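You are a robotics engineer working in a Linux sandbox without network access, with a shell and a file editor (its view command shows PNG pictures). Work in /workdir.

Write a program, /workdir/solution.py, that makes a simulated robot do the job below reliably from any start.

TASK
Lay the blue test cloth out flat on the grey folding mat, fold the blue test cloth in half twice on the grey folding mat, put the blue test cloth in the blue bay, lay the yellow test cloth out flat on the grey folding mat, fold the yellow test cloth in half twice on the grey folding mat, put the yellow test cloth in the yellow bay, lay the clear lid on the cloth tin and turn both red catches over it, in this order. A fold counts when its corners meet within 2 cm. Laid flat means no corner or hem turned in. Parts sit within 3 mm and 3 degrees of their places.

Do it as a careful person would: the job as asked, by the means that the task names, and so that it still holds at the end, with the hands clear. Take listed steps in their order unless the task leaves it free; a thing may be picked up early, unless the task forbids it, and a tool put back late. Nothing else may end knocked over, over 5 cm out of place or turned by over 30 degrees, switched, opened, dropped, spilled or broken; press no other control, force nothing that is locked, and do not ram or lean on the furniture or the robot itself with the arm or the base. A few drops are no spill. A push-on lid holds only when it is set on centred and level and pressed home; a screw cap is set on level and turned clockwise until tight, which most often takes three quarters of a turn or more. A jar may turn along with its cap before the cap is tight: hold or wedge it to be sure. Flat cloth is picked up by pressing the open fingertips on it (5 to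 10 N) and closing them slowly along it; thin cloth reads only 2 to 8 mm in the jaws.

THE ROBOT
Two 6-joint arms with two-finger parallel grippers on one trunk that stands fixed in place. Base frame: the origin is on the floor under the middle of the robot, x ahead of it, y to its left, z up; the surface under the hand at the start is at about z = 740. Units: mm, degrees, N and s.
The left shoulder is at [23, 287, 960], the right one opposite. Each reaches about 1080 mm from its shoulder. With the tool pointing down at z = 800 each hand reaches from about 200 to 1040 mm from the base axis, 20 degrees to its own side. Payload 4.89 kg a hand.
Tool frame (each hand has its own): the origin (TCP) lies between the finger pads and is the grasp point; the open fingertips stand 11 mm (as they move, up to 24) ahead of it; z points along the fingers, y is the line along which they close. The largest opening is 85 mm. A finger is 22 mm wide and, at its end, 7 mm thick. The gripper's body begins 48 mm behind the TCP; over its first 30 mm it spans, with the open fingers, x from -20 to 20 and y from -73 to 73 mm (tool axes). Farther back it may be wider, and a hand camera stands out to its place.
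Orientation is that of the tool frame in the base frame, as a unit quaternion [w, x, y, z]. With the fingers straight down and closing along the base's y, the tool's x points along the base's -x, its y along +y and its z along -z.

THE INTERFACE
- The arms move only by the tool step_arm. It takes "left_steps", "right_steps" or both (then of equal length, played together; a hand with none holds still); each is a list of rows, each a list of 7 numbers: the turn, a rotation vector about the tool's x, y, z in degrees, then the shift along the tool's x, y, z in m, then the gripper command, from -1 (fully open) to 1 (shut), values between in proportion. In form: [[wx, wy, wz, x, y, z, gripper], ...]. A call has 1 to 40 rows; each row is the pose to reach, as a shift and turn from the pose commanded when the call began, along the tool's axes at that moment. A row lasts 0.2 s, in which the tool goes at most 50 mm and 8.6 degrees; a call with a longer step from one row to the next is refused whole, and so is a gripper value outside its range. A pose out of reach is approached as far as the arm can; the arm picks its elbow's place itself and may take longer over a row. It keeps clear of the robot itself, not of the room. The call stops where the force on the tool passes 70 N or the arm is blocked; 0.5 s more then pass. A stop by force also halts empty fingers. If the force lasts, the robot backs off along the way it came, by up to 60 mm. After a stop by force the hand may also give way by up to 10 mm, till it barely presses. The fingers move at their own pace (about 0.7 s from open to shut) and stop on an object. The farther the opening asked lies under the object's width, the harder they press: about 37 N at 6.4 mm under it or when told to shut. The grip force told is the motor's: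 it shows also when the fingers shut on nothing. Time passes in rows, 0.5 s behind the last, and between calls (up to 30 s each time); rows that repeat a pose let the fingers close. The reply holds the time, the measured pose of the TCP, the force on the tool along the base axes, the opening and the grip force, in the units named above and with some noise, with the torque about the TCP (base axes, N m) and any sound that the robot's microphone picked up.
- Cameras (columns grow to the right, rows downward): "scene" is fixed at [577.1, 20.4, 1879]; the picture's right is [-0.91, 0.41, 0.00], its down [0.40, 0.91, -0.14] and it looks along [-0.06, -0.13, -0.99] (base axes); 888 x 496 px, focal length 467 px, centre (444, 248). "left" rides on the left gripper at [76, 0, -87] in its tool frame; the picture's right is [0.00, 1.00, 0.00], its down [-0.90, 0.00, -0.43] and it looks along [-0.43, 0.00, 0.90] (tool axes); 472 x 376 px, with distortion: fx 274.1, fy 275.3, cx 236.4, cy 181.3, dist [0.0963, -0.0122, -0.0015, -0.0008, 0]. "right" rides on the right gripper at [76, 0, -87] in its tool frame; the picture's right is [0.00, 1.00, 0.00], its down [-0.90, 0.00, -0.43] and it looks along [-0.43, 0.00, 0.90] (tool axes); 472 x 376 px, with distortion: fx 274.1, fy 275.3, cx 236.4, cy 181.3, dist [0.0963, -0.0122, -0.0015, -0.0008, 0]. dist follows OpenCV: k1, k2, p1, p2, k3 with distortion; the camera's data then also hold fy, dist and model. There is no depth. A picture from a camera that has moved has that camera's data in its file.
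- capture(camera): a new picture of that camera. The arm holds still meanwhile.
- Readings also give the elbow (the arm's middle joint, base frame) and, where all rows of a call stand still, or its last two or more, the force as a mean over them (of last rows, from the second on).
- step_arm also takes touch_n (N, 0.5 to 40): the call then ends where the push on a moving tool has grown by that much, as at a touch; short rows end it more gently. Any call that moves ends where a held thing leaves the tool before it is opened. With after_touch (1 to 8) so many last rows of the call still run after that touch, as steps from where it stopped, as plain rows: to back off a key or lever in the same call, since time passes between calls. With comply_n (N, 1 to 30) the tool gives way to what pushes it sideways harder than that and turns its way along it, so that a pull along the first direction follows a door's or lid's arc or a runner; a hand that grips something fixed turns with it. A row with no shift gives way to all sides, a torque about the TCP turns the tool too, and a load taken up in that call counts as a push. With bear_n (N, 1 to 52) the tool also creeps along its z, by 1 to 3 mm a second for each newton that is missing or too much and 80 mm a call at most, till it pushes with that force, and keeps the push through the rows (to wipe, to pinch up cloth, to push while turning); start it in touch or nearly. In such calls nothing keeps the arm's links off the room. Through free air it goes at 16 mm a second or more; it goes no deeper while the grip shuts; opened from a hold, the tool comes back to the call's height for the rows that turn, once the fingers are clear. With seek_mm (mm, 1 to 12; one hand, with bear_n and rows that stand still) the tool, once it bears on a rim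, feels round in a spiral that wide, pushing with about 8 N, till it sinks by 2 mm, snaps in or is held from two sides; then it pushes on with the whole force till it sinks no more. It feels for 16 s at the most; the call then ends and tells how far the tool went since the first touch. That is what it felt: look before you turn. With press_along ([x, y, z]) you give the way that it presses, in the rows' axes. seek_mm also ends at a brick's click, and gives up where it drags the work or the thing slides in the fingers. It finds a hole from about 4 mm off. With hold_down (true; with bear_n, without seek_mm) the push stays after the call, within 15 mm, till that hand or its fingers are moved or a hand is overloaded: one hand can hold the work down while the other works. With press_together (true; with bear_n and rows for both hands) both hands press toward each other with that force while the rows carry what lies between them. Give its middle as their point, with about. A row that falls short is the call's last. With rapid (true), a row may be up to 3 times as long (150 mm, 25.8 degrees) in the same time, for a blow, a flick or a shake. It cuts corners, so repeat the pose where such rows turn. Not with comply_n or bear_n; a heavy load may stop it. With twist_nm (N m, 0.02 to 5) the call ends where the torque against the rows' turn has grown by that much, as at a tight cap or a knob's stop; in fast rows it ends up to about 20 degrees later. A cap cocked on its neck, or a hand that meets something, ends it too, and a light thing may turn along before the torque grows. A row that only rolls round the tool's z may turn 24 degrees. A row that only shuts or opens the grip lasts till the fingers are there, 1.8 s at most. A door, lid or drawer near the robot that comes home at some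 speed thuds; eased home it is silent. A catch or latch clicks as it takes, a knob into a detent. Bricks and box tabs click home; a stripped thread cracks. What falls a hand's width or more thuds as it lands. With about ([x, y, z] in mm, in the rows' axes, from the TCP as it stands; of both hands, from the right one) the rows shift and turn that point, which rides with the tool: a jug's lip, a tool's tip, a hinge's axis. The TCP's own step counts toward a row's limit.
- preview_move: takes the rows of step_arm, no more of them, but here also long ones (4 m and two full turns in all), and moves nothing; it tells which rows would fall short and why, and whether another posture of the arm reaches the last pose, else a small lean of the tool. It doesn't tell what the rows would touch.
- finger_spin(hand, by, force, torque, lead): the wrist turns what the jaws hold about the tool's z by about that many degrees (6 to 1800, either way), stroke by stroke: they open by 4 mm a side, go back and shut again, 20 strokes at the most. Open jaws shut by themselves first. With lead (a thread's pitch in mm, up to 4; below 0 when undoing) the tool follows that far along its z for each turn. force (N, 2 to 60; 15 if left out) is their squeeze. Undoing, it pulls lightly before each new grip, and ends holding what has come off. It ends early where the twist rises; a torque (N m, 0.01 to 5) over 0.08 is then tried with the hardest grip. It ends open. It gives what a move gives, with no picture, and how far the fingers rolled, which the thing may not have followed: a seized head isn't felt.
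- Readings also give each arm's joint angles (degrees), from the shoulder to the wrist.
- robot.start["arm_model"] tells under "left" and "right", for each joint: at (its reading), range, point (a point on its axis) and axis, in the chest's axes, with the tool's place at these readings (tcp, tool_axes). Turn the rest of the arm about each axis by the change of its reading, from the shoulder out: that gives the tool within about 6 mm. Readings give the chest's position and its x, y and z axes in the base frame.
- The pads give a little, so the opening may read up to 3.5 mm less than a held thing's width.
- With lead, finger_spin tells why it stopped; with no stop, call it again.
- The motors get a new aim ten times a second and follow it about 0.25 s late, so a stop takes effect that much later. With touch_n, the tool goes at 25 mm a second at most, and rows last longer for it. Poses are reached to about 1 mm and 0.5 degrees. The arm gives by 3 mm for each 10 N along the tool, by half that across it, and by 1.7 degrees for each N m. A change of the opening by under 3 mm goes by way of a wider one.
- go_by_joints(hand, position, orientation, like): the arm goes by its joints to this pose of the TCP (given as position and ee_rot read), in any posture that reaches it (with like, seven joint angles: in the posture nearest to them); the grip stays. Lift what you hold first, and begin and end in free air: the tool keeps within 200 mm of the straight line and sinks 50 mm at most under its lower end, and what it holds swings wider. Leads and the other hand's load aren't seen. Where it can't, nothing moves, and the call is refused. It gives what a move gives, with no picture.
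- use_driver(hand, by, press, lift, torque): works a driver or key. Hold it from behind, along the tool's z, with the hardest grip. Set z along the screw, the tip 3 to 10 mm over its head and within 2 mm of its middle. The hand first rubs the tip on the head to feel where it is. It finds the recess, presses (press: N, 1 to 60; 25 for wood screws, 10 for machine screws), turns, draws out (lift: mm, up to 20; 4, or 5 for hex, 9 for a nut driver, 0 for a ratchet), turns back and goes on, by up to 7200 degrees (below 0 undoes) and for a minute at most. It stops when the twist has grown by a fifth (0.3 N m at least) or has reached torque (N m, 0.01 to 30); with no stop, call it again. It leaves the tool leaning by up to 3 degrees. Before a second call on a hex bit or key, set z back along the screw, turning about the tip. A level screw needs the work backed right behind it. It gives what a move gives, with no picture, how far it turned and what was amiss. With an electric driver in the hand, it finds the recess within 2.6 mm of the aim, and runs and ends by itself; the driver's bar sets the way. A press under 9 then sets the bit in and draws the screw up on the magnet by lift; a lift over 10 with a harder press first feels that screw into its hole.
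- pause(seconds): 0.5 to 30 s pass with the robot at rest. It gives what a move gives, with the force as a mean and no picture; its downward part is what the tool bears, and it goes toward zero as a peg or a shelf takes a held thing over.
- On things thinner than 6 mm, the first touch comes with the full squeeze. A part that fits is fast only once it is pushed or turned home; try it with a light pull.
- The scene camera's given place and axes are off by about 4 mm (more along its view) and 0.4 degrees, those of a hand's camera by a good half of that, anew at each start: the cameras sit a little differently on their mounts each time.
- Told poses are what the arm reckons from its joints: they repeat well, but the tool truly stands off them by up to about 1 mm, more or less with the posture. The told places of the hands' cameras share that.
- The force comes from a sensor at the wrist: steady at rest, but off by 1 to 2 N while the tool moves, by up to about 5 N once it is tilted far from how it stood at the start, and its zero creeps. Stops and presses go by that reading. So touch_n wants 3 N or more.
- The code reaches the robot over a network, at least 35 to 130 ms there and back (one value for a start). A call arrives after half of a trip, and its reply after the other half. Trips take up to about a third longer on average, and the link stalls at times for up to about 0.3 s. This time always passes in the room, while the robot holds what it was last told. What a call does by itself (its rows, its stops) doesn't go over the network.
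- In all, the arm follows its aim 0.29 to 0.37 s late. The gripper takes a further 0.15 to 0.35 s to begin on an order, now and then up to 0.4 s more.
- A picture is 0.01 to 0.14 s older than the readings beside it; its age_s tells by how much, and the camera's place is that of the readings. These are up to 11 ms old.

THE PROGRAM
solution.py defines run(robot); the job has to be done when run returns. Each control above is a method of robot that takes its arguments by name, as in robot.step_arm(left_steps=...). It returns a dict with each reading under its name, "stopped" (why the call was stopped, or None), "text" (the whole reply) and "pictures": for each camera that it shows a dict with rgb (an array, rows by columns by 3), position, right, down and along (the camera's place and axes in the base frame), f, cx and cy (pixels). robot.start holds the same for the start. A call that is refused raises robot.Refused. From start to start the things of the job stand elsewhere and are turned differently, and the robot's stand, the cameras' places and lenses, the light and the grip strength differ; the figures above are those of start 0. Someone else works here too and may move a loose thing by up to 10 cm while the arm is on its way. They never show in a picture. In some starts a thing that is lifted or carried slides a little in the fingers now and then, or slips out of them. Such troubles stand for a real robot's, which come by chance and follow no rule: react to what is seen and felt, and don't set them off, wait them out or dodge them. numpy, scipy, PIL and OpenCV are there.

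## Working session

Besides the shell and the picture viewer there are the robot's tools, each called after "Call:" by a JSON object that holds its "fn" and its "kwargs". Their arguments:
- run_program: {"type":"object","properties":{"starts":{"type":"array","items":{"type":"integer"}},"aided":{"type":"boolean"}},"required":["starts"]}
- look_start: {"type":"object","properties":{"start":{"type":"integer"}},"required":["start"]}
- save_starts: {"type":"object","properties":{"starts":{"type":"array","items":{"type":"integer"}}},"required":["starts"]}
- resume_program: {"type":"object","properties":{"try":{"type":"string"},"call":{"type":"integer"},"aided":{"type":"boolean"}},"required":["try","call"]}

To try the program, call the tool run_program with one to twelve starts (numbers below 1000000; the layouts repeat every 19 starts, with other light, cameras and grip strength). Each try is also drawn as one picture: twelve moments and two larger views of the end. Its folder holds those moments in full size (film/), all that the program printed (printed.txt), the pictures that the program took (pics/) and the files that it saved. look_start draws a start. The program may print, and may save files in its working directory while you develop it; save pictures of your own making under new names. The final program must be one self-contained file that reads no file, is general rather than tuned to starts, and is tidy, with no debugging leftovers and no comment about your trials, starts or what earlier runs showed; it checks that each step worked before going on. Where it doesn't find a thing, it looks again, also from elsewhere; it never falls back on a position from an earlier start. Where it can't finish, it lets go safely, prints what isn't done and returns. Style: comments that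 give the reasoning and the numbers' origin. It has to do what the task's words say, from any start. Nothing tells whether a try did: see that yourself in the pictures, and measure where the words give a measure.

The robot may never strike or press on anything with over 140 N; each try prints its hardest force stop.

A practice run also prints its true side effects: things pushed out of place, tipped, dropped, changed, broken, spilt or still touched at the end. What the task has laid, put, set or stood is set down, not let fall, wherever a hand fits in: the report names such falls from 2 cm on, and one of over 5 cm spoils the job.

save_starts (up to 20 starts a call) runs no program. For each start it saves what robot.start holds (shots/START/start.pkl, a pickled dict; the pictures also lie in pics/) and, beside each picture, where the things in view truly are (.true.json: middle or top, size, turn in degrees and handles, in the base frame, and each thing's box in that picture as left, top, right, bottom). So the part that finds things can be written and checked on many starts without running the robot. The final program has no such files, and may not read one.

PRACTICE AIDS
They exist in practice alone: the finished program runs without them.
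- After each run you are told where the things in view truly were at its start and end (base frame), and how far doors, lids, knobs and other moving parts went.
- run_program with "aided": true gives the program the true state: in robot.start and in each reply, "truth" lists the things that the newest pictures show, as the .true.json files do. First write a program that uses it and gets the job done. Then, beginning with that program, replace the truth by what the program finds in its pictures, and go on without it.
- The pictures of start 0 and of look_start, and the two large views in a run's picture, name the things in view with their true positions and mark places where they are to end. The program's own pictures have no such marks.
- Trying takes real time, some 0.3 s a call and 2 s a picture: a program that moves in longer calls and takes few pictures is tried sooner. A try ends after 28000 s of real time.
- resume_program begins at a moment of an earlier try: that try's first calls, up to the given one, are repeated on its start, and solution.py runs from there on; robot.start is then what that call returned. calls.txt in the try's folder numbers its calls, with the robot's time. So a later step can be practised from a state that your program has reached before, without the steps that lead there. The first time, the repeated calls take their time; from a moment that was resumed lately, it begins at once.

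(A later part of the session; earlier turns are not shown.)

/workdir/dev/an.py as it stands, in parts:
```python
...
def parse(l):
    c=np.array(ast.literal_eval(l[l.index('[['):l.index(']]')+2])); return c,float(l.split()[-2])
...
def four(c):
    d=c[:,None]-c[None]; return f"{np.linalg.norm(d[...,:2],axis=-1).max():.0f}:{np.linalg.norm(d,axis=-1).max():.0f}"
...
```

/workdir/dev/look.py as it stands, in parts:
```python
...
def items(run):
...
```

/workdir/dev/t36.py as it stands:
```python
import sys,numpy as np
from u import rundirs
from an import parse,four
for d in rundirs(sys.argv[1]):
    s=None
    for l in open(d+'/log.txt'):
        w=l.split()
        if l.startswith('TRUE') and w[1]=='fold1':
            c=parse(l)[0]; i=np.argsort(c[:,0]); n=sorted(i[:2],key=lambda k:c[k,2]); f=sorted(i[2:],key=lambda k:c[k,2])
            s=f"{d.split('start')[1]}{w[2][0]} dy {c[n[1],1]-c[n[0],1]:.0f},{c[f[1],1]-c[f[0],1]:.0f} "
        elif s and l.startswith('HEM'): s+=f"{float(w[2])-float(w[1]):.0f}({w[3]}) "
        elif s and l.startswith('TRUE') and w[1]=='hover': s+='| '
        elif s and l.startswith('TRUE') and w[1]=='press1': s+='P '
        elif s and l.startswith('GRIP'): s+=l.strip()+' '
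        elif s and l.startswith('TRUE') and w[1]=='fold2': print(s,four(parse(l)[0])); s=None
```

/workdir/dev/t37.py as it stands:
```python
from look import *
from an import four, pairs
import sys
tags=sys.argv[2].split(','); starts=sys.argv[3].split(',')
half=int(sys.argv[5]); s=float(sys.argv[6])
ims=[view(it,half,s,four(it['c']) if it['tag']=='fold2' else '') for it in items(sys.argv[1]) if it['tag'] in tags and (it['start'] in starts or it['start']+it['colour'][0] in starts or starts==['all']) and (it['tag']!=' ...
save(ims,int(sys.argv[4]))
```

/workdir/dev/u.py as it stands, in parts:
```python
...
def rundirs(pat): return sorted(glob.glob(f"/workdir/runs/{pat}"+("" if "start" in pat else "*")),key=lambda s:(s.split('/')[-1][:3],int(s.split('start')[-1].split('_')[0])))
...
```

Call:
{"fn": "run_program", "kwargs": {"starts": [132,133,134,135,136,137,138,139,140,141,142,143], "aided": true}}

```text
start 132: the program ran to its end; ended at 505 s after 231 calls; force stops 0; side effects: none; picture: runs/064_start132/film.png
truly, at the start (base frame, mm): blue test cloth middle [913.0, 60.0, 757.0], its own corners [[839.0, 50.0, 741.0], [846.0, -21.0, 741.0], [952.0, -51.0, 741.0], [1021.0, 142.0, 749.0]], 34% lying open; grey folding mat top [545.0, -82.0, 742.0], turned -90.0 degrees; blue bay top [500.0, -442.0, 744.0], turned -90.0 degrees; yellow test cloth middle [882.0, -204.0, 759.0], its own corners [[863.0, -153.0, 741.0], [835.0, -242.0, 747.0], [938.0, -316.0, 741.0], [945.0, -177.0, 741.0]], 27% lying open; yellow bay top [680.0, -442.0, 744.0], turned -90.0 degrees; clear tin lid middle [670.0, 304.0, 757.0], turned -94.0 degrees; front turn catch middle [398.0, -438.0, 800.0], turned to -0.0 degrees (shut 0.0, open 90.0);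 cloth tin middle [590.0, -442.0, 765.0], turned -90.0 degrees
truly, at the end (base frame, mm): blue test cloth middle [489.0, -441.0, 749.0], its own corners [[555.0, -369.0, 749.0], [557.0, -385.0, 745.0], [549.0, -384.0, 745.0], [547.0, -383.0, 748.0]], 26% lying open; grey folding mat top [545.0, -82.0, 742.0], turned -90.0 degrees; blue bay top [500.0, -442.0, 744.0], turned -90.0 degrees; yellow test cloth middle [533.0, -96.0, 744.0], its own corners [[670.0, -36.0, 747.0], [671.0, -34.0, 745.0], [398.0, -33.0, 743.0], [407.0, -40.0, 754.0]], 51% lying open; yellow bay top [680.0, -442.0, 744.0], turned -90.0 degrees; clear tin lid middle [670.0, 304.0, 757.0], turned -94.0 degrees
truly, parts that move: front turn catch turns from 0 (shut) to 90 (open) degrees: -0 at the start, -0 to -0 on the way, 0 at the end; back turn catch turns from 0 (shut) to 90 (open) degrees: 0 at the start, 0 to 0 on the way, 0 at the end
EXC ~~^^^^^^^^^^^
  File "solution.py", line 1374, in enough
    if arms.state['time_s'] > LIMIT: raise Trouble('time')
                                     ^^^^^^^^^^^^^^^^^^^^^
<run_path>.Trouble: time

start 133: the program ran to its end; ended at 560 s after 242 calls; force stops 0; side effects: none; picture: runs/064_start133/film.png
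truly, at the start (base frame, mm): blue test cloth middle [859.0, 57.0, 754.0], its own corners [[763.0, 61.0, 741.0], [733.0, 14.0, 741.0], [908.0, -65.0, 764.0], [946.0, 132.0, 745.0]], 40% lying open; grey folding mat top [545.0, -82.0, 742.0], turned -90.0 degrees; blue bay top [500.0, -442.0, 744.0], turned -90.0 degrees; yellow test cloth middle [867.0, -191.0, 761.0], its own corners [[837.0, -119.0, 756.0], [829.0, -224.0, 741.0], [920.0, -296.0, 741.0], [948.0, -167.0, 741.0]], 27% lying open; yellow bay top [680.0, -442.0, 744.0], turned -90.0 degrees; clear tin lid middle [659.0, 292.0, 757.0], turned 89.0 degrees; front turn catch middle [398.0, -438.0, 800.0], turned to -0.0 degrees (shut 0.0, open 90.0); cloth tin middle [590.0, -442.0, 765.0], turned -90.0 degrees; back turn catch middle [782.0, -438.0, 800.0], turned to 0.0 degrees (shut 0.0, open 90.0)
truly, at the end (base frame, mm): blue test cloth middle [505.0, -450.0, 749.0], its own corners [[582.0, -404.0, 745.0], [575.0, -397.0, 755.0], [575.0, -392.0, 747.0], [580.0, -406.0, 746.0]], 25% lying open; grey folding mat top [545.0, -82.0, 742.0], turned -90.0 degrees; blue bay top [500.0, -442.0, 744.0], turned -90.0 degrees; yellow test cloth middle [637.0, -447.0, 766.0], its own corners [[551.0, -437.0, 759.0], [601.0, -400.0, 777.0], [616.0, -370.0, 745.0], [574.0, -435.0, 751.0]], 27% lying open; yellow bay top [680.0, -442.0, 744.0], turned -90.0 degrees; clear tin lid middle [659.0, 292.0, 757.0], turned 89.0 degrees; cloth tin middle [590.0, -442.0, 765.0], turned -90.0 degrees; front turn catch middle [398.0, -438.0, 800.0], turned to 0.0 degrees (shut 0.0, open 90.0)
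truly, parts that move: front turn catch turns from 0 (shut) to 90 (open) degrees: -0 at the start, -0 to -0 on the way, 0 at the end; back turn catch turns from 0 (shut) to 90 (open) degrees: 0 at the start, 0 to 0 on the way, 0 at the end

start 134: the program ran to its end; ended at 624 s after 292 calls; force stops 0; side effects: none; picture: runs/064_start134/film.png
truly, at the start (base frame, mm): blue test cloth middle [909.0, 57.0, 754.0], its own corners [[813.0, 61.0, 741.0], [783.0, 14.0, 741.0], [958.0, -65.0, 764.0], [996.0, 132.0, 745.0]], 40% lying open; grey folding mat top [595.0, -82.0, 742.0], turned -90.0 degrees; blue bay top [550.0, -442.0, 744.0], turned -90.0 degrees; yellow test cloth middle [966.0, -205.0, 757.0], its own corners [[936.0, -159.0, 740.0], [907.0, -245.0, 762.0], [1050.0, -291.0, 741.0], [1027.0, -160.0, 741.0]], 27% lying open; yellow bay top [730.0, -442.0, 744.0], turned -90.0 degrees; clear tin lid middle [609.0, 211.0, 759.0], turned -13.0 degrees; front turn catch middle [448.0, -438.0, 800.0], turned to -0.0 degrees (shut 0.0, open 90.0); cloth tin middle [640.0, -442.0, 765.0], turned -90.0 degrees; back turn catch middle [832.0, -438.0, 800.0], turned to 0.0 degrees (shut 0.0, open 90.0)
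truly, at the end (base frame, mm): blue test cloth middle [534.0, -443.0, 747.0], its own corners [[604.0, -392.0, 752.0], [600.0, -391.0, 746.0], [607.0, -387.0, 751.0], [609.0, -386.0, 753.0]], 27% lying open; grey folding mat top [595.0, -82.0, 742.0], turned -90.0 degrees; blue bay top [545.0, -436.0, 744.0], turned -91.0 degrees; yellow test cloth middle [692.0, -445.0, 761.0], its own corners [[667.0, -399.0, 745.0], [606.0, -459.0, 744.0], [665.0, -377.0, 745.0], [665.0, -383.0, 745.0]], 29% lying open; yellow bay top [725.0, -438.0, 744.0], turned -91.0 degrees; clear tin lid middle [634.0, -436.0, 798.0], turned -91.0 degrees; cloth tin middle [635.0, -437.0, 765.0], turned -91.0 degrees; back turn catch middle [823.0, -439.0, 800.0], turned to 90.0 degrees (shut 0.0, open 90.0); front turn catch middle [448.0, -435.0, 800.0], turned to 90.0 degrees (shut 0.0, open 90.0)
truly, parts that move: front turn catch turns from 0 (shut) to 90 (open) degrees: -0 at the start, -0 to 90 on the way, 90 at the end; back turn catch turns from 0 (shut) to 90 (open) degrees: 0 at the start, 0 to 90 on the way, 90 at the end

start 135: the program ran to its end; ended at 573 s after 263 calls; force stops 1, the hardest at 70 N; side effects: none; picture: runs/064_start135/film.png
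truly, at the start (base frame, mm): blue test cloth middle [853.0, -5.0, 757.0], its own corners [[763.0, 23.0, 741.0], [775.0, -55.0, 741.0], [885.0, -102.0, 741.0], [982.0, 28.0, 745.0]], 34% lying open; grey folding mat top [495.0, -132.0, 742.0], turned -90.0 degrees; blue bay top [450.0, -492.0, 744.0], turned -90.0 degrees; yellow test cloth middle [783.0, -250.0, 758.0], its own corners [[772.0, -199.0, 740.0], [716.0, -281.0, 741.0], [828.0, -365.0, 741.0], [863.0, -224.0, 741.0]], 28% lying open; yellow bay top [630.0, -492.0, 744.0], turned -90.0 degrees; clear tin lid middle [539.0, 128.0, 759.0], turned 172.0 degrees; cloth tin middle [540.0, -492.0, 765.0], turned -90.0 degrees; front turn catch middle [348.0, -488.0, 800.0], turned to -0.0 degrees (shut 0.0, open 90.0); back turn catch middle [732.0, -488.0, 800.0], turned to 0.0 degrees (shut 0.0, open 90.0)
truly, at the end (base frame, mm): blue test cloth middle [484.0, -498.0, 759.0], its own corners [[577.0, -503.0, 745.0], [533.0, -480.0, 746.0], [533.0, -427.0, 749.0], [532.0, -453.0, 755.0]], 27% lying open; grey folding mat top [495.0, -132.0, 742.0], turned -90.0 degrees; blue bay top [450.0, -491.0, 744.0], turned -90.0 degrees; yellow test cloth middle [592.0, -486.0, 764.0], its own corners [[552.0, -426.0, 765.0], [560.0, -470.0, 744.0], [501.0, -465.0, 768.0], [486.0, -457.0, 777.0]], 28% lying open; yellow bay top [630.0, -492.0, 744.0], turned -90.0 degrees; clear tin lid middle [539.0, -490.0, 798.0], turned 90.0 degrees; cloth tin middle [540.0, -491.0, 765.0], turned -90.0 degrees; back turn catch middle [727.0, -492.0, 800.0], turned to 90.0 degrees (shut 0.0, open 90.0); front turn catch middle [352.0, -491.0, 800.0], turned to 90.0 degrees (shut 0.0, open 90.0)
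truly, parts that move: front turn catch turns from 0 (shut) to 90 (open) degrees: -0 at the start, -0 to 90 on the way, 90 at the end; back turn catch turns from 0 (shut) to 90 (open) degrees: 0 at the start, 0 to 90 on the way, 90 at the end

start 136: the program ran to its end; ended at 519 s after 236 calls; force stops 0; side effects: none; picture: runs/064_start136/film.png
truly, at the start (base frame, mm): blue test cloth middle [908.0, 15.0, 755.0], its own corners [[817.0, 43.0, 741.0], [861.0, -47.0, 741.0], [941.0, -74.0, 741.0], [1033.0, 86.0, 747.0]], 34% lying open; grey folding mat top [595.0, -132.0, 742.0], turned -90.0 degrees; blue bay top [550.0, -492.0, 744.0], turned -90.0 degrees; yellow test cloth middle [892.0, -236.0, 755.0], its own corners [[882.0, -181.0, 740.0], [814.0, -237.0, 752.0], [911.0, -353.0, 741.0], [977.0, -240.0, 741.0]], 28% lying open; yellow bay top [730.0, -492.0, 744.0], turned -90.0 degrees; clear tin lid middle [714.0, 235.0, 757.0], turned -88.0 degrees; front turn catch middle [448.0, -488.0, 800.0], turned to -0.0 degrees (shut 0.0, open 90.0); cloth tin middle [640.0, -492.0, 765.0], turned -90.0 degrees; back turn catch middle [832.0, -488.0, 800.0], turned to 0.0 degrees (shut 0.0, open 90.0)
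truly, at the end (base frame, mm): blue test cloth middle [581.0, -502.0, 761.0], its own corners [[646.0, -436.0, 791.0], [672.0, -552.0, 747.0], [605.0, -448.0, 769.0], [614.0, -492.0, 761.0]], 26% lying open; grey folding mat top [595.0, -132.0, 742.0], turned -90.0 degrees; blue bay top [550.0, -492.0, 744.0], turned -90.0 degrees; yellow test cloth middle [506.0, -57.0, 749.0], its own corners [[516.0, 73.0, 743.0], [604.0, -40.0, 751.0], [474.0, -238.0, 761.0], [618.0, -66.0, 755.0]], 41% lying open; yellow bay top [730.0, -492.0, 744.0], turned -90.0 degrees; clear tin lid middle [714.0, 235.0, 757.0], turned -88.0 degrees
truly, parts that move: front turn catch turns from 0 (shut) to 90 (open) degrees: -0 at the start, -0 to -0 on the way, 0 at the end; back turn catch turns from 0 (shut) to 90 (open) degrees: 0 at the start, 0 to 0 on the way, 0 at the end
EXC ~~^^^^^^^^^^^
  File "solution.py", line 1374, in enough
    if arms.state['time_s'] > LIMIT: raise Trouble('time')
                                     ^^^^^^^^^^^^^^^^^^^^^
<run_path>.Trouble: time

start 137: the program ran to its end; ended at 577 s after 246 calls; force stops 0; side effects: none; picture: runs/064_start137/film.png
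truly, at the start (base frame, mm): blue test cloth middle [859.0, 57.0, 754.0], its own corners [[763.0, 61.0, 741.0], [733.0, 14.0, 741.0], [908.0, -65.0, 764.0], [946.0, 132.0, 745.0]], 40% lying open; grey folding mat top [545.0, -82.0, 742.0], turned -90.0 degrees; blue bay top [500.0, -442.0, 744.0], turned -90.0 degrees; yellow test cloth middle [808.0, -184.0, 759.0], its own corners [[796.0, -154.0, 741.0], [749.0, -231.0, 741.0], [862.0, -292.0, 741.0], [882.0, -133.0, 741.0]], 27% lying open; yellow bay top [680.0, -442.0, 744.0], turned -90.0 degrees; clear tin lid middle [628.0, 296.0, 757.0], turned 103.0 degrees; front turn catch middle [398.0, -438.0, 800.0], turned to -0.0 degrees (shut 0.0, open 90.0); cloth tin middle [590.0, -442.0, 765.0], turned -90.0 degrees; back turn catch middle [782.0, -438.0, 800.0], turned to 0.0 degrees (shut 0.0, open 90.0)
truly, at the end (base frame, mm): blue test cloth middle [526.0, -454.0, 758.0], its own corners [[564.0, -391.0, 745.0], [620.0, -477.0, 754.0], [624.0, -456.0, 752.0], [566.0, -398.0, 752.0]], 30% lying open; grey folding mat top [545.0, -82.0, 742.0], turned -90.0 degrees; blue bay top [500.0, -442.0, 744.0], turned -90.0 degrees; yellow test cloth middle [808.0, -183.0, 758.0], its own corners [[796.0, -154.0, 740.0], [747.0, -230.0, 741.0], [862.0, -292.0, 741.0], [882.0, -133.0, 741.0]], 28% lying open; yellow bay top [680.0, -442.0, 744.0], turned -90.0 degrees; clear tin lid middle [628.0, 296.0, 757.0], turned 103.0 degrees; cloth tin middle [590.0, -442.0, 765.0], turned -90.0 degrees; front turn catch middle [398.0, -438.0, 800.0], turned to -0.0 degrees (shut 0.0, open 90.0); back turn catch middle [782.0, -438.0, 800.0], turned to 0.0 degrees (shut 0.0, open 90.0)
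truly, parts that move: front turn catch turns from 0 (shut) to 90 (open) degrees: -0 at the start, -0 to -0 on the way, -0 at the end; back turn catch turns from 0 (shut) to 90 (open) degrees: 0 at the start, 0 to 0 on the way, 0 at the end
EXC     ~~~~~~^^^
  File "solution.py", line 1374, in enough
    if arms.state['time_s'] > LIMIT: raise Trouble('time')
                                     ^^^^^^^^^^^^^^^^^^^^^
<run_path>.Trouble: time

start 138: the program ran to its end; ended at 531 s after 222 calls; force stops 0; side effects: none; picture: runs/064_start138/film.png
truly, at the start (base frame, mm): blue test cloth middle [875.0, 34.0, 754.0], its own corners [[784.0, 32.0, 741.0], [775.0, -30.0, 741.0], [936.0, -93.0, 746.0], [994.0, 109.0, 748.0]], 40% lying open; grey folding mat top [545.0, -82.0, 742.0], turned -90.0 degrees; blue bay top [500.0, -442.0, 744.0], turned -90.0 degrees; yellow test cloth middle [836.0, -211.0, 755.0], its own corners [[811.0, -181.0, 741.0], [755.0, -236.0, 756.0], [874.0, -328.0, 741.0], [922.0, -182.0, 741.0]], 32% lying open; yellow bay top [680.0, -442.0, 744.0], turned -90.0 degrees; clear tin lid middle [616.0, 320.0, 757.0], turned -86.0 degrees; front turn catch middle [398.0, -438.0, 800.0], turned to -0.0 degrees (shut 0.0, open 90.0); cloth tin middle [590.0, -442.0, 765.0], turned -90.0 degrees; back turn catch middle [782.0, -438.0, 800.0], turned to 0.0 degrees (shut 0.0, open 90.0)
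truly, at the end (base frame, mm): blue test cloth middle [494.0, -450.0, 748.0], its own corners [[565.0, -390.0, 749.0], [569.0, -394.0, 748.0], [566.0, -396.0, 745.0], [559.0, -398.0, 745.0]], 26% lying open; grey folding mat top [545.0, -82.0, 742.0], turned -90.0 degrees; blue bay top [500.0, -442.0, 744.0], turned -90.0 degrees; yellow test cloth middle [836.0, -211.0, 755.0], its own corners [[811.0, -181.0, 741.0], [755.0, -236.0, 756.0], [874.0, -328.0, 741.0], [922.0, -182.0, 741.0]], 32% lying open; yellow bay top [680.0, -442.0, 744.0], turned -90.0 degrees; clear tin lid middle [616.0, 320.0, 757.0], turned -86.0 degrees; cloth tin middle [590.0, -442.0, 765.0], turned -90.0 degrees; front turn catch middle [398.0, -438.0, 800.0], turned to 0.0 degrees (shut 0.0, open 90.0); back turn catch middle [782.0, -438.0, 800.0], turned to 0.0 degrees (shut 0.0, open 90.0)
truly, parts that move: front turn catch turns from 0 (shut) to 90 (open) degrees: -0 at the start, -0 to -0 on the way, 0 at the end; back turn catch turns from 0 (shut) to 90 (open) degrees: 0 at the start, 0 to 0 on the way, 0 at the end
EXC     ~~~~~~^^^
  File "solution.py", line 1374, in enough
    if arms.state['time_s'] > LIMIT: raise Trouble('time')
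                                     ^^^^^^^^^^^^^^^^^^^^^
<run_path>.Trouble: time

start 139: the program ran to its end; ended at 625 s after 266 calls; force stops 0; side effects: none; picture: runs/064_start139/film.png
truly, at the start (base frame, mm): blue test cloth middle [909.0, 57.0, 754.0], its own corners [[813.0, 61.0, 741.0], [783.0, 14.0, 741.0], [958.0, -65.0, 764.0], [996.0, 132.0, 745.0]], 40% lying open; grey folding mat top [595.0, -82.0, 742.0], turned -90.0 degrees; blue bay top [550.0, -442.0, 744.0], turned -90.0 degrees; yellow test cloth middle [979.0, -189.0, 755.0], its own corners [[943.0, -117.0, 746.0], [900.0, -213.0, 747.0], [989.0, -329.0, 741.0], [1083.0, -160.0, 741.0]], 33% lying open; yellow bay top [730.0, -442.0, 744.0], turned -90.0 degrees; clear tin lid middle [573.0, 175.0, 759.0], turned -19.0 degrees; front turn catch middle [448.0, -438.0, 800.0], turned to -0.0 degrees (shut 0.0, open 90.0); cloth tin middle [640.0, -442.0, 765.0], turned -90.0 degrees; back turn catch middle [832.0, -438.0, 800.0], turned to 0.0 degrees (shut 0.0, open 90.0)
truly, at the end (base frame, mm): blue test cloth middle [597.0, -442.0, 765.0], its own corners [[665.0, -362.0, 778.0], [697.0, -481.0, 744.0], [604.0, -380.0, 763.0], [620.0, -392.0, 745.0]], 30% lying open; grey folding mat top [595.0, -82.0, 742.0], turned -90.0 degrees; blue bay top [550.0, -442.0, 744.0], turned -90.0 degrees; yellow test cloth middle [741.0, -451.0, 749.0], its own corners [[669.0, -397.0, 746.0], [671.0, -392.0, 761.0], [672.0, -392.0, 762.0], [680.0, -400.0, 745.0]], 26% lying open; yellow bay top [730.0, -442.0, 744.0], turned -90.0 degrees; clear tin lid middle [597.0, 283.0, 757.0], turned -90.0 degrees; cloth tin middle [640.0, -442.0, 765.0], turned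 -90.0 degrees; back turn catch middle [832.0, -438.0, 800.0], turned to 0.0 degrees (shut 0.0, open 90.0); front turn catch middle [448.0, -438.0, 800.0], turned to 0.0 degrees (shut 0.0, open 90.0)
truly, parts that move: front turn catch turns from 0 (shut) to 90 (open) degrees: -0 at the start, -0 to -0 on the way, 0 at the end; back turn catch turns from 0 (shut) to 90 (open) degrees: 0 at the start, 0 to 0 on the way, 0 at the end

start 140: the program ran to its end; ended at 584 s after 267 calls; force stops 0; side effects: none; picture: runs/064_start140/film.png
truly, at the start (base frame, mm): blue test cloth middle [849.0, 49.0, 756.0], its own corners [[763.0, 72.0, 741.0], [780.0, 2.0, 741.0], [875.0, -49.0, 741.0], [972.0, 54.0, 747.0]], 31% lying open; grey folding mat top [495.0, -82.0, 742.0], turned -90.0 degrees; blue bay top [450.0, -442.0, 744.0], turned -90.0 degrees; yellow test cloth middle [864.0, -250.0, 758.0], its own corners [[855.0, -185.0, 740.0], [789.0, -264.0, 754.0], [903.0, -365.0, 741.0], [942.0, -220.0, 741.0]], 30% lying open; yellow bay top [630.0, -442.0, 744.0], turned -90.0 degrees; clear tin lid middle [509.0, 184.0, 759.0], turned -165.0 degrees; cloth tin middle [540.0, -442.0, 765.0], turned -90.0 degrees; back turn catch middle [732.0, -438.0, 800.0], turned to 0.0 degrees (shut 0.0, open 90.0); front turn catch middle [348.0, -438.0, 800.0], turned to -0.0 degrees (shut 0.0, open 90.0)
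truly, at the end (base frame, mm): blue test cloth middle [444.0, -454.0, 748.0], its own corners [[525.0, -398.0, 745.0], [503.0, -410.0, 755.0], [510.0, -405.0, 751.0], [530.0, -401.0, 745.0]], 28% lying open; grey folding mat top [495.0, -82.0, 742.0], turned -90.0 degrees; blue bay top [450.0, -442.0, 744.0], turned -90.0 degrees; yellow test cloth middle [618.0, -447.0, 749.0], its own corners [[546.0, -383.0, 746.0], [562.0, -397.0, 748.0], [549.0, -386.0, 745.0], [548.0, -388.0, 745.0]], 26% lying open; yellow bay top [630.0, -442.0, 744.0], turned -90.0 degrees; clear tin lid middle [500.0, 283.0, 757.0], turned -90.0 degrees; cloth tin middle [540.0, -442.0, 765.0], turned -90.0 degrees; back turn catch middle [732.0, -438.0, 800.0], turned to 0.0 degrees (shut 0.0, open 90.0); front turn catch middle [348.0, -438.0, 800.0], turned to 0.0 degrees (shut 0.0, open 90.0)
truly, parts that move: back turn catch turns from 0 (shut) to 90 (open) degrees: 0 at the start, 0 to 0 on the way, 0 at the end; front turn catch turns from 0 (shut) to 90 (open) degrees: -0 at the start, -0 to -0 on the way, 0 at the end

start 141: the program ran to its end; ended at 620 s after 272 calls; force stops 1, the hardest at 70 N; side effects: none; picture: runs/064_start141/film.png
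truly, at the start (base frame, mm): blue test cloth middle [822.0, 58.0, 754.0], its own corners [[733.0, 81.0, 741.0], [737.0, 16.0, 741.0], [808.0, -43.0, 741.0], [962.0, 76.0, 746.0]], 37% lying open; grey folding mat top [445.0, -82.0, 742.0], turned -90.0 degrees; blue bay top [400.0, -442.0, 744.0], turned -90.0 degrees; yellow test cloth middle [778.0, -223.0, 755.0], its own corners [[753.0, -172.0, 741.0], [705.0, -252.0, 755.0], [823.0, -334.0, 741.0], [899.0, -208.0, 741.0]], 33% lying open; yellow bay top [580.0, -442.0, 744.0], turned -90.0 degrees; clear tin lid middle [424.0, 197.0, 759.0], turned 175.0 degrees; back turn catch middle [682.0, -438.0, 800.0], turned to 0.0 degrees (shut 0.0, open 90.0); cloth tin middle [490.0, -442.0, 765.0], turned -90.0 degrees; front turn catch middle [298.0, -438.0, 800.0], turned to -0.0 degrees (shut 0.0, open 90.0)
truly, at the end (base frame, mm): blue test cloth middle [392.0, -448.0, 748.0], its own corners [[463.0, -390.0, 747.0], [465.0, -389.0, 745.0], [464.0, -390.0, 745.0], [428.0, -418.0, 753.0]], 27% lying open; grey folding mat top [445.0, -82.0, 742.0], turned -90.0 degrees; blue bay top [400.0, -442.0, 744.0], turned -90.0 degrees; yellow test cloth middle [778.0, -223.0, 755.0], its own corners [[753.0, -172.0, 741.0], [705.0, -252.0, 755.0], [823.0, -334.0, 741.0], [899.0, -208.0, 741.0]], 33% lying open; yellow bay top [580.0, -442.0, 744.0], turned -90.0 degrees; clear tin lid middle [449.0, 281.0, 757.0], turned 90.0 degrees; cloth tin middle [490.0, -442.0, 765.0], turned -90.0 degrees; front turn catch middle [298.0, -438.0, 800.0], turned to 0.0 degrees (shut 0.0, open 90.0); back turn catch middle [682.0, -438.0, 800.0], turned to 0.0 degrees (shut 0.0, open 90.0)
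truly, parts that move: back turn catch turns from 0 (shut) to 90 (open) degrees: 0 at the start, 0 to 0 on the way, 0 at the end; front turn catch turns from 0 (shut) to 90 (open) degrees: -0 at the start, -0 to -0 on the way, 0 at the end
EXC     ~~~~~~^^^
  File "solution.py", line 1374, in enough
    if arms.state['time_s'] > LIMIT: raise Trouble('time')
                                     ^^^^^^^^^^^^^^^^^^^^^
<run_path>.Trouble: time

start 142: the program ran to its end; ended at 510 s after 228 calls; force stops 0; side effects: none; picture: runs/064_start142/film.png
truly, at the start (base frame, mm): blue test cloth middle [772.0, -14.0, 756.0], its own corners [[679.0, 9.0, 741.0], [704.0, -58.0, 741.0], [792.0, -111.0, 741.0], [906.0, 26.0, 747.0]], 38% lying open; grey folding mat top [445.0, -132.0, 742.0], turned -90.0 degrees; blue bay top [400.0, -492.0, 744.0], turned -90.0 degrees; yellow test cloth middle [795.0, -276.0, 756.0], its own corners [[775.0, -221.0, 741.0], [724.0, -292.0, 762.0], [822.0, -393.0, 743.0], [876.0, -259.0, 741.0]], 30% lying open; yellow bay top [580.0, -492.0, 744.0], turned -90.0 degrees; clear tin lid middle [555.0, 242.0, 757.0], turned -89.0 degrees; back turn catch middle [682.0, -488.0, 800.0], turned to 0.0 degrees (shut 0.0, open 90.0); cloth tin middle [490.0, -492.0, 765.0], turned -90.0 degrees; front turn catch middle [298.0, -488.0, 800.0], turned to -0.0 degrees (shut 0.0, open 90.0)
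truly, at the end (base frame, mm): blue test cloth middle [418.0, -510.0, 762.0], its own corners [[457.0, -432.0, 745.0], [470.0, -499.0, 745.0], [508.0, -568.0, 745.0], [455.0, -467.0, 768.0]], 28% lying open; grey folding mat top [445.0, -132.0, 742.0], turned -90.0 degrees; blue bay top [400.0, -492.0, 744.0], turned -90.0 degrees; yellow test cloth middle [589.0, -495.0, 749.0], its own corners [[515.0, -432.0, 745.0], [517.0, -442.0, 745.0], [526.0, -445.0, 745.0], [517.0, -446.0, 747.0]], 26% lying open; yellow bay top [580.0, -492.0, 744.0], turned -90.0 degrees; clear tin lid middle [555.0, 242.0, 757.0], turned -89.0 degrees; cloth tin middle [490.0, -492.0, 765.0], turned -90.0 degrees; back turn catch middle [682.0, -488.0, 800.0], turned to 0.0 degrees (shut 0.0, open 90.0); front turn catch middle [298.0, -488.0, 800.0], turned to 0.0 degrees (shut 0.0, open 90.0)
truly, parts that move: back turn catch turns from 0 (shut) to 90 (open) degrees: 0 at the start, 0 to 0 on the way, 0 at the end; front turn catch turns from 0 (shut) to 90 (open) degrees: -0 at the start, -0 to -0 on the way, 0 at the end

start 143: the program ran to its end; ended at 616 s after 268 calls; force stops 1, the hardest at 70 N; side effects: none; picture: runs/064_start143/film.png
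truly, at the start (base frame, mm): blue test cloth middle [809.0, 7.0, 754.0], its own corners [[713.0, 11.0, 741.0], [683.0, -36.0, 741.0], [858.0, -115.0, 764.0], [896.0, 82.0, 745.0]], 40% lying open; grey folding mat top [495.0, -132.0, 742.0], turned -90.0 degrees; blue bay top [450.0, -492.0, 744.0], turned -90.0 degrees; yellow test cloth middle [851.0, -303.0, 755.0], its own corners [[837.0, -253.0, 740.0], [784.0, -328.0, 752.0], [892.0, -421.0, 741.0], [931.0, -278.0, 741.0]], 28% lying open; yellow bay top [630.0, -492.0, 744.0], turned -90.0 degrees; clear tin lid middle [507.0, 126.0, 759.0], turned -166.0 degrees; front turn catch middle [348.0, -488.0, 800.0], turned to -0.0 degrees (shut 0.0, open 90.0); cloth tin middle [540.0, -492.0, 765.0], turned -90.0 degrees; back turn catch middle [732.0, -488.0, 800.0], turned to 0.0 degrees (shut 0.0, open 90.0)
truly, at the end (base frame, mm): blue test cloth middle [446.0, -502.0, 749.0], its own corners [[523.0, -444.0, 745.0], [526.0, -447.0, 745.0], [511.0, -454.0, 748.0], [517.0, -466.0, 750.0]], 26% lying open; grey folding mat top [495.0, -132.0, 742.0], turned -90.0 degrees; blue bay top [450.0, -492.0, 744.0], turned -90.0 degrees; yellow test cloth middle [580.0, -498.0, 761.0], its own corners [[486.0, -432.0, 745.0], [548.0, -432.0, 745.0], [549.0, -441.0, 745.0], [485.0, -560.0, 747.0]], 34% lying open; yellow bay top [630.0, -492.0, 744.0], turned -90.0 degrees; clear tin lid middle [496.0, 233.0, 757.0], turned -90.0 degrees; cloth tin middle [540.0, -492.0, 765.0], turned -90.0 degrees; back turn catch middle [732.0, -488.0, 800.0], turned to 0.0 degrees (shut 0.0, open 90.0); front turn catch middle [348.0, -488.0, 800.0], turned to 0.0 degrees (shut 0.0, open 90.0)
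truly, parts that move: front turn catch turns from 0 (shut) to 90 (open) degrees: -0 at the start, -0 to -0 on the way, 0 at the end; back turn catch turns from 0 (shut) to 90 (open) degrees: 0 at the start, 0 to 0 on the way, 0 at the end
```

```bash
cd /workdir/dev; python3 an.py 064 drag inset hold; python3 t36.py 064 | awk '{s=""; for(i=1;i<=NF;i++) if($i=="GRIP") s=$(i+1)" "$(i+2); printf "%s %s -> %s | ", $1, s, $NF}'
```

```text
132b f>46 h>66 h>94 ~99 | z1 F1 4:4/9:10 b-5 w63 F2 25:25 bay 16:17 9 8 A
132y f>33 B>50 B>!49 n>49 f>(slip)!48 B>91 ~99 i100 q>F96 !
132y ~89 q>94 ~99 i100 | z11 F1 5:12/2:4 (reach)(reach)(slip)F2 273:273 REDO<run_path>.Trouble: time t=505
133b f>68 B>95 ~100 | z5 F1 3:6/1:1 (reach)(reach)(slip)F2 276:276 REDO
133b B>73 B>96 ~98 | z9 F1 3:3/5:11 b0 w48 F2 21:21 #bay 15:16 9 8 B
133y f>28 B>49 B>81 B>83 q>94 ~99 | z12 F1 8:14/4:5 b0 w51 F2 14:15 #bay 93:94 13 8 B t=560
134b f>46 h>66 B>86 q>95 ~95 i98 q>95 ~100 | z10 F1 4:5/5:5 b0 w32 F2 15:16 bay 9:12 9 15 A
134y f>33 B>83 h>97 ~100 | z3 F1 2:2/1:3 b-0 w48 F2 15:15 bay 100:100 9 15 A DONE t=624
135b f>38 h>#65 h>92 ~100 | z1 F1 4:4/5:5 b-0 w50 F2 16:16 #bay 92:92 9 8 B
135y f>47 B>53 B>80 h>93 ~97 (stop)i98 q>F99 | z19 F1 4:4/11:24 b-0 w69 F2 17:17 bay 72:85 9 8 B DONE t=573
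136b f>36 B>65 h>98 | z1 F1 5:5/3:4 b-6 w84 F2 150:150 bay 124:127 13 8 B
136y f>42 B>51 B>79 h>92 ~98 | z12 F1 2:5/5:5 (reach)(reach)(slip)F2 273:273 REDO
136y B>55 h>90 ~98 | z9 F1 6:8/8:9 (reach)(reach)(slip)F2 274:274 REDO
136y B>41 <run_path>.Trouble: time t=519
137b f>53 h>71 B>82 h>95 ~100 | z11 F1 9:17/1:4 (reach)(reach)(slip)F2 276:276 REDO
137b B>63 h>96 ~98 i100 | z8 F1 4:4/6:6 b-0 !F2 241:241 REDO
137b B>#74 h>#78 h>99 ~100 | z12 F1 4:11/2:2 b0 w25 F2 16:16 bay 103:103 13 15 A<run_path>.Trouble: time t=576
138b f>36 B>42 B>64 h>(slip)!59 n>!56 f>46 B>79 h>#84 q>98 ~99 i100 | z7 F1 1:1/1:11 (reach)(reach)(slip)F2 273:273 (reach)(reach)(slip)F2 270:270 REDO
138b B>63 B>91 ~100 | z2 F1 11:11/5:5 b-0 w34 F2 13:13 bay 11:11 13 8 A<run_path>.Trouble: time t=531
139b f>44 B>70 h>94 ~98 | z9 F1 6:6/7:12 b-4 w32 F2 11:17 #bay 136:137 13 15 B
139y f>43 B>57 h>94 ~98 | z4 F1 6:7/7:7 (reach)(reach)(slip)F2 278:278 REDO
139y B>#81 h>89 ~99 q>98 ~99 | z6 F1 3:7/1:5 b-3 w47 F2 19:20 bay 12:20 9 8 A t=625
140b f>47 B>61 B>68 B>90 ~96 i98 | z9 F1 2:8/4:4 (reach)(reach)(slip)F2 276:276 (reach)(reach)(slip)F2 275:275 REDO
140b h>97 | z4 F1 9:9/7:8 b0 w51 F2 17:19 bay 29:30 13 8 B
140y f>31 B>41 B>80 h>93 ~99 | z1 F1 7:7/3:3 b-0 w39 F2 11:11 bay 21:21 13 15 B t=584
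141b f>43 h>51 B>83 h>92 ~98 | z4 F1 3:8/0:4 (reach)(reach)(slip)F2 275:275 REDO
141b B>54 B>90 ~97 (stop)i99 | z10 F1 4:12/2:2 (reach)(reach)(slip)F2 272:272 (reach)(reach)(slip)F2 271:271 REDO
141b B>38 h>#92 ~98 i99 q>F93 ~99 i99 | z17 F1 11:11/7:7 b-1 w44 F2 38:38 bay 47:48 9 8 A<run_path>.Trouble: time t=620
142b f>27 B>#51 B>83 h>94 ~99 | z1 F1 1:1/1:3 b-4 w106 (reach)F2 93:93 bay 148:148 9 8 A
142y f>49 B>69 h>89 ~95 q>94 ~97 q>95 ~100 | z4 F1 8:8/5:7 b0 w34 F2 17:17 bay 17:17 13 8 A t=510
143b f>52 h>83 h>97 ~99 | z1 F1 5:5/6:6 b-0 w36 F2 8:8 bay 23:24 13 8 B
143y f>29 B>29 n>50 h>91 ~96 i98 q>98 ~99 (stop)i99 q>92 ~97 i100 q>93 ~100 | z8 F1 4:4/3:5 b0 w54 F2 25:25 bay 143:143 9 15 B t=616
132b 1.7 2.3 -> 25:25 | 132y  -> 273:273 | 133b  -> 276:276 | 133b 1.6 2.3 -> 21:21 | 133y 1.6 3.2 -> 14:15 | 134b 1.6 2.7 -> 15:16 | 134y 2.0 2.3 -> 15:15 | 135b 1.6 2.4 -> 16:16 | 135y 1.6 1.9 -> 17:17 | 136b 1.6 1.6 -> 150:150 | 136y  -> 273:273 | 136y  -> 274:274 | 137b  -> 276:276 | 137b 0.0 2.5 -> 241:241 | 137b 2.0 2.5 -> 16:16 | 138b  -> 273:273 | 138b 1.6 2.4 -> 13:13 | 139b 1.9 2.6 -> 11:17 | 139y  -> 278:278 | 139y 1.6 2.9 -> 19:20 | 140b  -> 276:276 | 140b 1.2 3.2 -> 17:19 | 140y 1.7 2.3 -> 11:11 | 141b  -> 275:275 | 141b  -> 272:272 | 141b 1.7 2.5 -> 38:38 | 142b 1.7 2.0 -> 93:93 | 142y 1.7 3.1 -> 17:17 | 143b 1.5 1.5 -> 8:8 | 143y 2.0 2.4 -> 25:25 | 
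```

```bash
cd /workdir/dev; python3 t37.py 064 bay all 7 130 1.2; cp v/s.jpg v/s1.jpg; python3 - <<'EOF'
from look import *
from an import four
for it in items('064'):
    if it['tag']=='fold2': f2=four(it['c'])
    if it['tag']=='carry': c=it['c']; car=(four(c),(c[:,2]-787).round().tolist())
    if it['tag']=='bay':
        L=open(it['dir']+'/log.txt').read().split(f"[{it['n']} ")[0].split('\n')
        print(it['start'],it['colour'][0],[l for l in L if l.startswith('KW')][-1][-6:],f2,'carry',car,'bay',four(it['c']),[l for l in L if l.startswith('GRIP')][-1],[l for l in L if l.startswith('GAP')][-1])
EOF
```

```text
19
132 b hold=A 25:25 carry ('34:34', [12.0, 10.0, 15.0, 23.0]) bay 16:17 GRIP 2.3 GAP 2.3
133 b hold=B 21:21 carry ('25:27', [3.0, 18.0, 10.0, 3.0]) bay 15:16 GRIP 11.2 GAP 11.2
133 y hold=B 14:15 carry ('35:49', [-36.0, 8.0, -9.0, -36.0]) bay 93:94 GRIP 10.1 GAP 10.1
134 b hold=A 15:16 carry ('14:15', [16.0, 22.0, 13.0, 12.0]) bay 9:12 GRIP 2.3 GAP 2.3
134 y hold=A 15:15 carry ('87:87', [-42.0, -38.0, 15.0, 18.0]) bay 100:100 GRIP 1.6 GAP 1.6
135 b hold=B 16:16 carry ('55:68', [-42.0, -19.0, -2.0, 7.0]) bay 92:92 GRIP 10.5 GAP 10.8
135 y hold=B 17:17 carry ('105:117', [3.0, 10.0, -38.0, -41.0]) bay 72:85 GRIP 1.6 GAP 1.6
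136 b hold=B 150:150 carry ('75:83', [-37.0, -31.0, 14.0, 21.0]) bay 124:127 GRIP 1.9 GAP 1.9
137 b hold=A 16:16 carry ('55:79', [13.0, -42.0, -42.0, 15.0]) bay 103:103 GRIP 1.5 GAP 1.5
138 b hold=A 13:13 carry ('17:17', [18.0, 12.0, 10.0, 19.0]) bay 11:11 GRIP 2.0 GAP 2.4
139 b hold=B 11:17 carry ('118:118', [-38.0, -42.0, 21.0, 6.0]) bay 136:137 GRIP 12.2 GAP 12.2
139 y hold=A 19:20 carry ('22:22', [8.0, 10.0, 18.0, 17.0]) bay 12:20 GRIP 2.6 GAP 2.6
140 b hold=B 17:19 carry ('29:43', [-4.0, 27.0, 16.0, -5.0]) bay 29:30 GRIP 3.5 GAP 3.5
140 y hold=B 11:11 carry ('18:32', [-2.0, 18.0, -8.0, -4.0]) bay 21:21 GRIP 2.9 GAP 2.9
141 b hold=A 38:38 carry ('18:31', [15.0, 9.0, 6.0, 32.0]) bay 47:48 GRIP 2.0 GAP 2.0
142 b hold=A 93:93 carry ('101:106', [14.0, -5.0, -19.0, 32.0]) bay 148:148 GRIP 2.0 GAP 2.0
142 y hold=A 17:17 carry ('21:23', [6.0, 8.0, 15.0, 14.0]) bay 17:17 GRIP 2.5 GAP 2.5
143 b hold=B 8:8 carry ('42:45', [3.0, -1.0, 27.0, 16.0]) bay 23:24 GRIP 2.4 GAP 2.4
143 y hold=B 25:25 carry ('79:89', [-39.0, 1.0, 1.0, -40.0]) bay 143:143 GRIP 2.0 GAP 2.0
```

View /workdir/dev/v/s1.jpg

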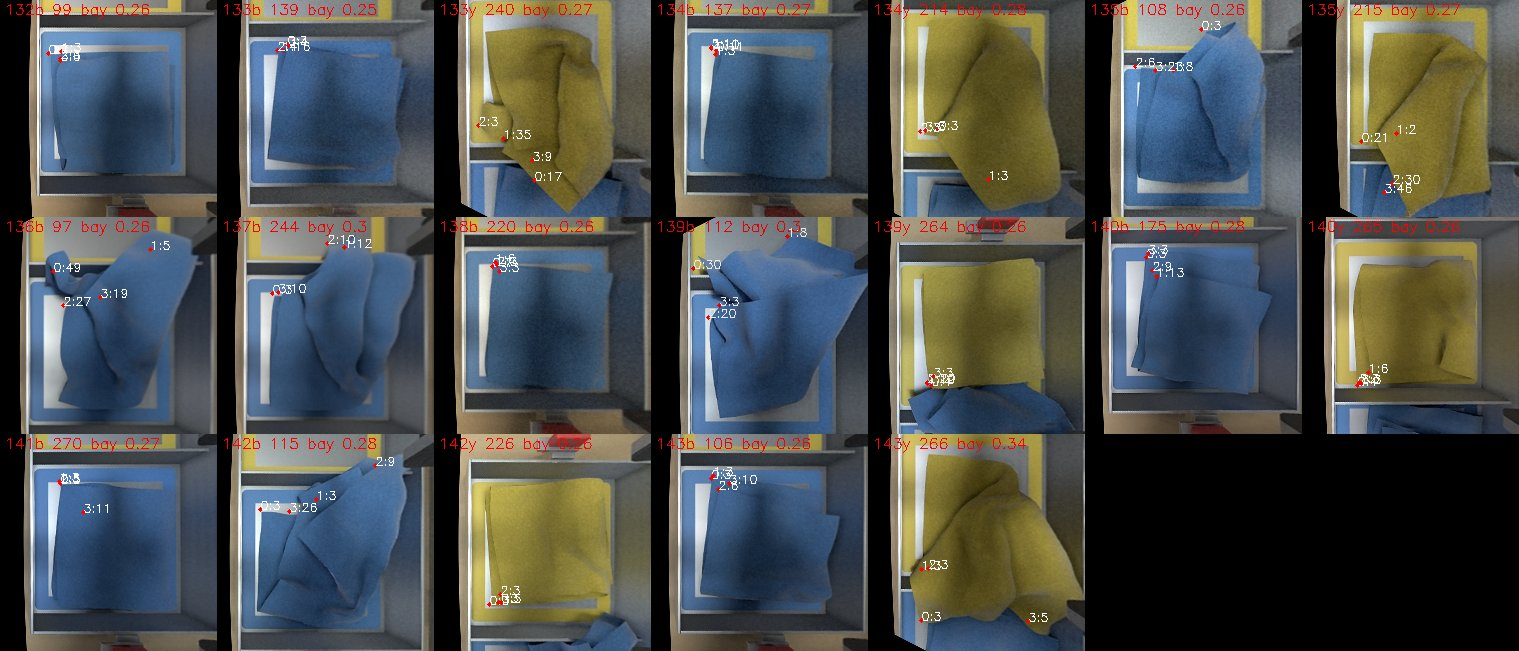

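```bash
cd /workdir/dev; cat > t40.py <<'EOF'
# corner offsets by layer (bottom to top) in the frame: a = away from the fold line, b = toward the hems
import sys,numpy as np
from u import rundirs
from an import parse,four
np.set_printoptions(linewidth=200,suppress=True)
f=lambda v:'('+','.join(f'{x:3.0f}' for x in v)+')'
rows={}
for run in sys.argv[1].split(','):
  for d in rundirs(run):
    order=None
    for l in open(d+'/log.txt'):
        w=l.split()
        if l.startswith('KW'): kw=dict(x.split('=') for x in w[1:])
        if l.startswith('GRIP') and len(w)==3: grip=w[1:]
        if not l.startswith('TRUE'): continue
        tag,col,c=w[1],w[2],parse(l)[0]; sense=-1 if col=='blue' else 1
        if tag in('it0','iron','smooth') or tag[:2]=='it': flat=c; order=None
        if tag=='fold1':
            lower=set(np.argsort(flat[:,1])[:2]); i=np.argsort(c[:,0]*sense)
            up=sorted(i[:2],key=lambda k:k not in lower); down=sorted(i[2:],key=lambda k:k in lower)
            order=down+up; q=c[order]; f1=f(q[0,:2]-q[1,:2])+f(q[3,:2]-q[2,:2])+' z'+f(q[:,2]-742)
        if order is not None and tag in('hang','fold2','bay') and np.ptp(c[:,0])<60 and np.ptp(c[:,1])<60:
            q=c[order]; o=np.c_[(q[:,:2]-q[:,:2].mean(0))*(-sense,1),q[:,2]-(742 if tag!='hang' else q[:,2].mean())]
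            if tag=='hang': print(d.split('start')[1]+col[0],*[kw.get(k,'') for k in sys.argv[2:]],grip,'F1',f1)
            print('    ',tag.ljust(6),*map(f,o),four(c)); rows.setdefault(tag,[]).append(o)
for t,v in rows.items(): print(t,len(v),'mean',*map(f,np.mean(v,0)),'sd',*map(f,np.std(v,0)))
EOF
python3 t40.py 064 drag inset hold; python3 t37.py 064 fold2 all 7 100 0.92
```

```text
132b 9 8 A ['1.7', '2.3'] F1 (  3,  3)( -3, -9) z(  1,  1,  2,  3)
     hang   (-16, -6, -6) (-14, -6,-12) (  6, 12, -2) ( 24, -0, 20) 40:51
     fold2  (  3, -8,  1) ( 10, -6,  1) ( -3, 15,  2) (-10, -0,  3) 25:25
     bay    ( -3, -4,  3) (  5, -5,  3) (  3, 11,  7) ( -5, -3,  6) 16:17
133b 9 8 B ['1.6', '2.3'] F1 ( -3, -1)( -5, -2) z(  1,  1,  1, 11)
     hang   (-11, -8,  1) ( -4, -1, -3) ( -3,  8, -3) ( 17,  1,  5) 29:30
     fold2  ( -1,-10,  1) (  1, -1,  2) ( -0, 11,  1) (  1,  1, 13) 21:21
     bay    (  4, -4,  3) (  2, -6,  4) ( -3,  8,  4) ( -4,  1, 16) 15:16
133y 13 8 B ['1.6', '3.2'] F1 (  3, -2)(  7, -3) z(  4,  1,  1, 13)
     hang   (-15, -7,  0) ( -1,  8, -2) ( -1,  6, -3) ( 18, -8,  4) 33:33
     fold2  ( -8, -5,  1) (  3,  4,  1) (  2,  4,  1) (  2, -4, 12) 14:15
134b 9 15 A ['1.6', '2.7'] F1 (  4, -1)( -3, -4) z(  3,  1,  1,  2)
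     hang   ( -7, -5,  6) (  1,  4, -3) (  2, 10, -5) (  5, -9,  1) 19:21
     fold2  ( -6, -3,  1) ( -1,  2,  3) (  6,  6,  6) (  0, -5,  6) 15:16
     bay    ( -5, -2,  3) (  2,  2, 10) (  3,  3, 11) ( -1, -3, 11) 9:12
134y 9 15 A ['2.0', '2.3'] F1 ( -1,  1)( -2,  0) z(  4,  1,  1,  2)
     hang   (-18, -2,  6) ( -4,  8, -2) (  6, -2, -6) ( 16, -4,  2) 35:35
     fold2  ( -8, -6,  1) (  2,  2,  2) (  4,  4,  3) (  0, -0,  4) 15:15
135b 9 8 B ['1.6', '2.4'] F1 (  4,  2)(  2, -5) z(  2,  2,  2,  2)
     hang   (-29,  1,  3) (  2,  4, -3) ( 13,  4, -2) ( 14, -8,  2) 44:44
     fold2  ( -6, -7,  1) (  3,  1,  1) (  1,  7,  5) (  3, -2,  5) 16:16
135y 9 8 B ['1.6', '1.9'] F1 (-11,  0)( -3, -2) z( 22,  1,  1,  1)
     hang   (-31, -1,  8) (  3,  0, -2) (  1,  2, -8) ( 28, -2,  2) 59:59
     fold2  ( -9, -4,  0) ( -2,  0,  1) (  7,  3,  1) (  5,  1,  2) 17:17
137b 13 15 A ['2.0', '2.5'] F1 ( -2, -4)( -2,  1) z( 11,  1,  1,  2)
     hang   (-24, -1,  4) (  2,  1, -4) (  8,  3, -3) ( 14, -2,  4) 37:37
     fold2  ( -7, -5,  1) (  4, -4,  3) (  1,  9,  4) (  2,  1,  6) 16:16
138b 13 8 A ['1.6', '2.4'] F1 ( 10,  5)(  5, -1) z(  4,  6,  1,  1)
     hang   ( -7, -4,  6) ( -7,  2, -6) (  8,  0, -2) (  7,  0,  2) 16:17
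     fold2  ( -9,  1,  1) (  3,  1,  1) (  4, -2,  3) (  1,  1,  3) 13:13
     bay    ( -6, -4,  3) (  1, -2,  3) (  4,  0,  6) (  0,  4,  7) 11:11
139b 13 15 B ['1.9', '2.6'] F1 ( -3, -5)( -6, -4) z(  5,  3,  2, 12)
     hang   (-20, -2,  2) (-10,  7, -2) ( 10,  4, -3) ( 20, -8,  3) 41:41
     fold2  ( -7,  0,  1) (  4,  2,  1) (  4,  3,  5) ( -2, -5, 15) 11:17
139y 9 8 A ['1.6', '2.9'] F1 (  0,  1)(  1, -3) z(  6,  1,  3,  9)
     hang   (-19,-12,  5) ( -3, -4, -5) (  7, 14, -3) ( 14,  2,  3) 36:37
     fold2  ( -8, -7,  1) (  4, -5,  2) (  4,  8,  6) ( -1,  3, 11) 19:20
     bay    ( -7, -5,  3) (  4, -2,  4) (  2,  3, 19) (  1,  3, 20) 12:20
140b 13 8 B ['1.2', '3.2'] F1 ( -9,  0)( -7, -2) z(  2,  1,  4,  8)
     hang   (-12, 10, -1) (-10,  6,  0) (  2, -4, -3) ( 18,-12,  4) 37:37
     fold2  ( -2,  6,  1) ( -2,  4,  2) (  2, -0,  3) (  2,-10,  8) 17:19
     bay    (  8,  5,  3) ( 13,  3,  3) ( -7, -2,  9) (-14, -7, 13) 29:30
140y 13 15 B ['1.7', '2.3'] F1 (  3, -1)(  7,  0) z(  1,  1,  1,  2)
     hang   (-14, -2,  3) (  3,  2, -3) (  4,  5, -5) (  6, -6,  5) 20:21
     fold2  ( -5, -2,  1) (  2,  1,  1) (  4,  5,  2) ( -1, -5,  4) 11:11
     bay    (  2,  2,  3) (  3,  0,  3) (  5,  6,  4) (-11, -8,  6) 21:21
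141b 9 8 A ['1.7', '2.5'] F1 ( 11,  2)(  7, -2) z(  1,  1,  1,  2)
     hang   (-10,-10,  7) ( -8,  9, -4) (  0,  0, -1) ( 18,  1, -1) 30:31
     fold2  (-22,-17,  6) (  7,  7,  6) (  8,  4,  8) (  6,  5, 14) 38:38
     bay    (-27,-21, 11) (  9,  7,  3) ( 10,  8,  3) (  8,  7,  5) 47:48
142y 13 8 A ['1.7', '3.1'] F1 (  5, -2)(  8, -1) z(  6,  2,  1,  2)
     hang   (-13, -2,  3) (-11,  2,  0) (  9,  6, -3) ( 16, -8, -1) 30:30
     fold2  ( -5, -7,  1) (  0, -1,  1) (  2,  9,  1) (  2, -1,  3) 17:17
     bay    ( -7, -4,  3) (  2, -1,  3) (  4,  9,  3) (  2, -5,  5) 17:17
143b 13 8 B ['1.5', '1.5'] F1 (  4,  3)(  6,  1) z(  1,  1,  1,  1)
     hang   (-21, -7, -1) (-12,  2,  0) ( 16,  3,  1) ( 16,  2,  0) 38:38
     fold2  (  0, -5,  1) (  0,  1,  1) ( -1,  3,  3) (  1,  1,  4) 8:8
     bay    (  7,  6,  3) (  4,  8,  3) ( -2,-14, 10) ( -9, -0,  6) 23:24
143y 9 15 B ['2.0', '2.4'] F1 (  0, -3)( -3,  3) z(  8,  4,  1,  1)
     hang   ( -7,-12,  3) ( -6, 12, -2) (  2, 10, -4) ( 10,-10,  2) 27:27
     fold2  ( -7,-15,  1) (  3,  8,  1) (  1,  9,  1) (  3, -1,  3) 25:25
hang 17 mean (-16, -4,  3) ( -5,  3, -3) (  5,  5, -3) ( 15, -4,  3) sd (  7,  5,  3) (  6,  5,  3) (  5,  5,  2) (  6,  5,  5)
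fold2 17 mean ( -6, -5,  1) (  2,  1,  2) (  3,  6,  3) (  1, -1,  7) sd (  5,  5,  1) (  3,  4,  1) (  3,  4,  2) (  3,  4,  4)
bay 10 mean ( -3, -3,  4) (  5,  1,  4) (  2,  3,  8) ( -3, -1, 10) sd ( 10,  7,  2) (  4,  4,  2) (  5,  7,  5) (  6,  5,  5)
19
```

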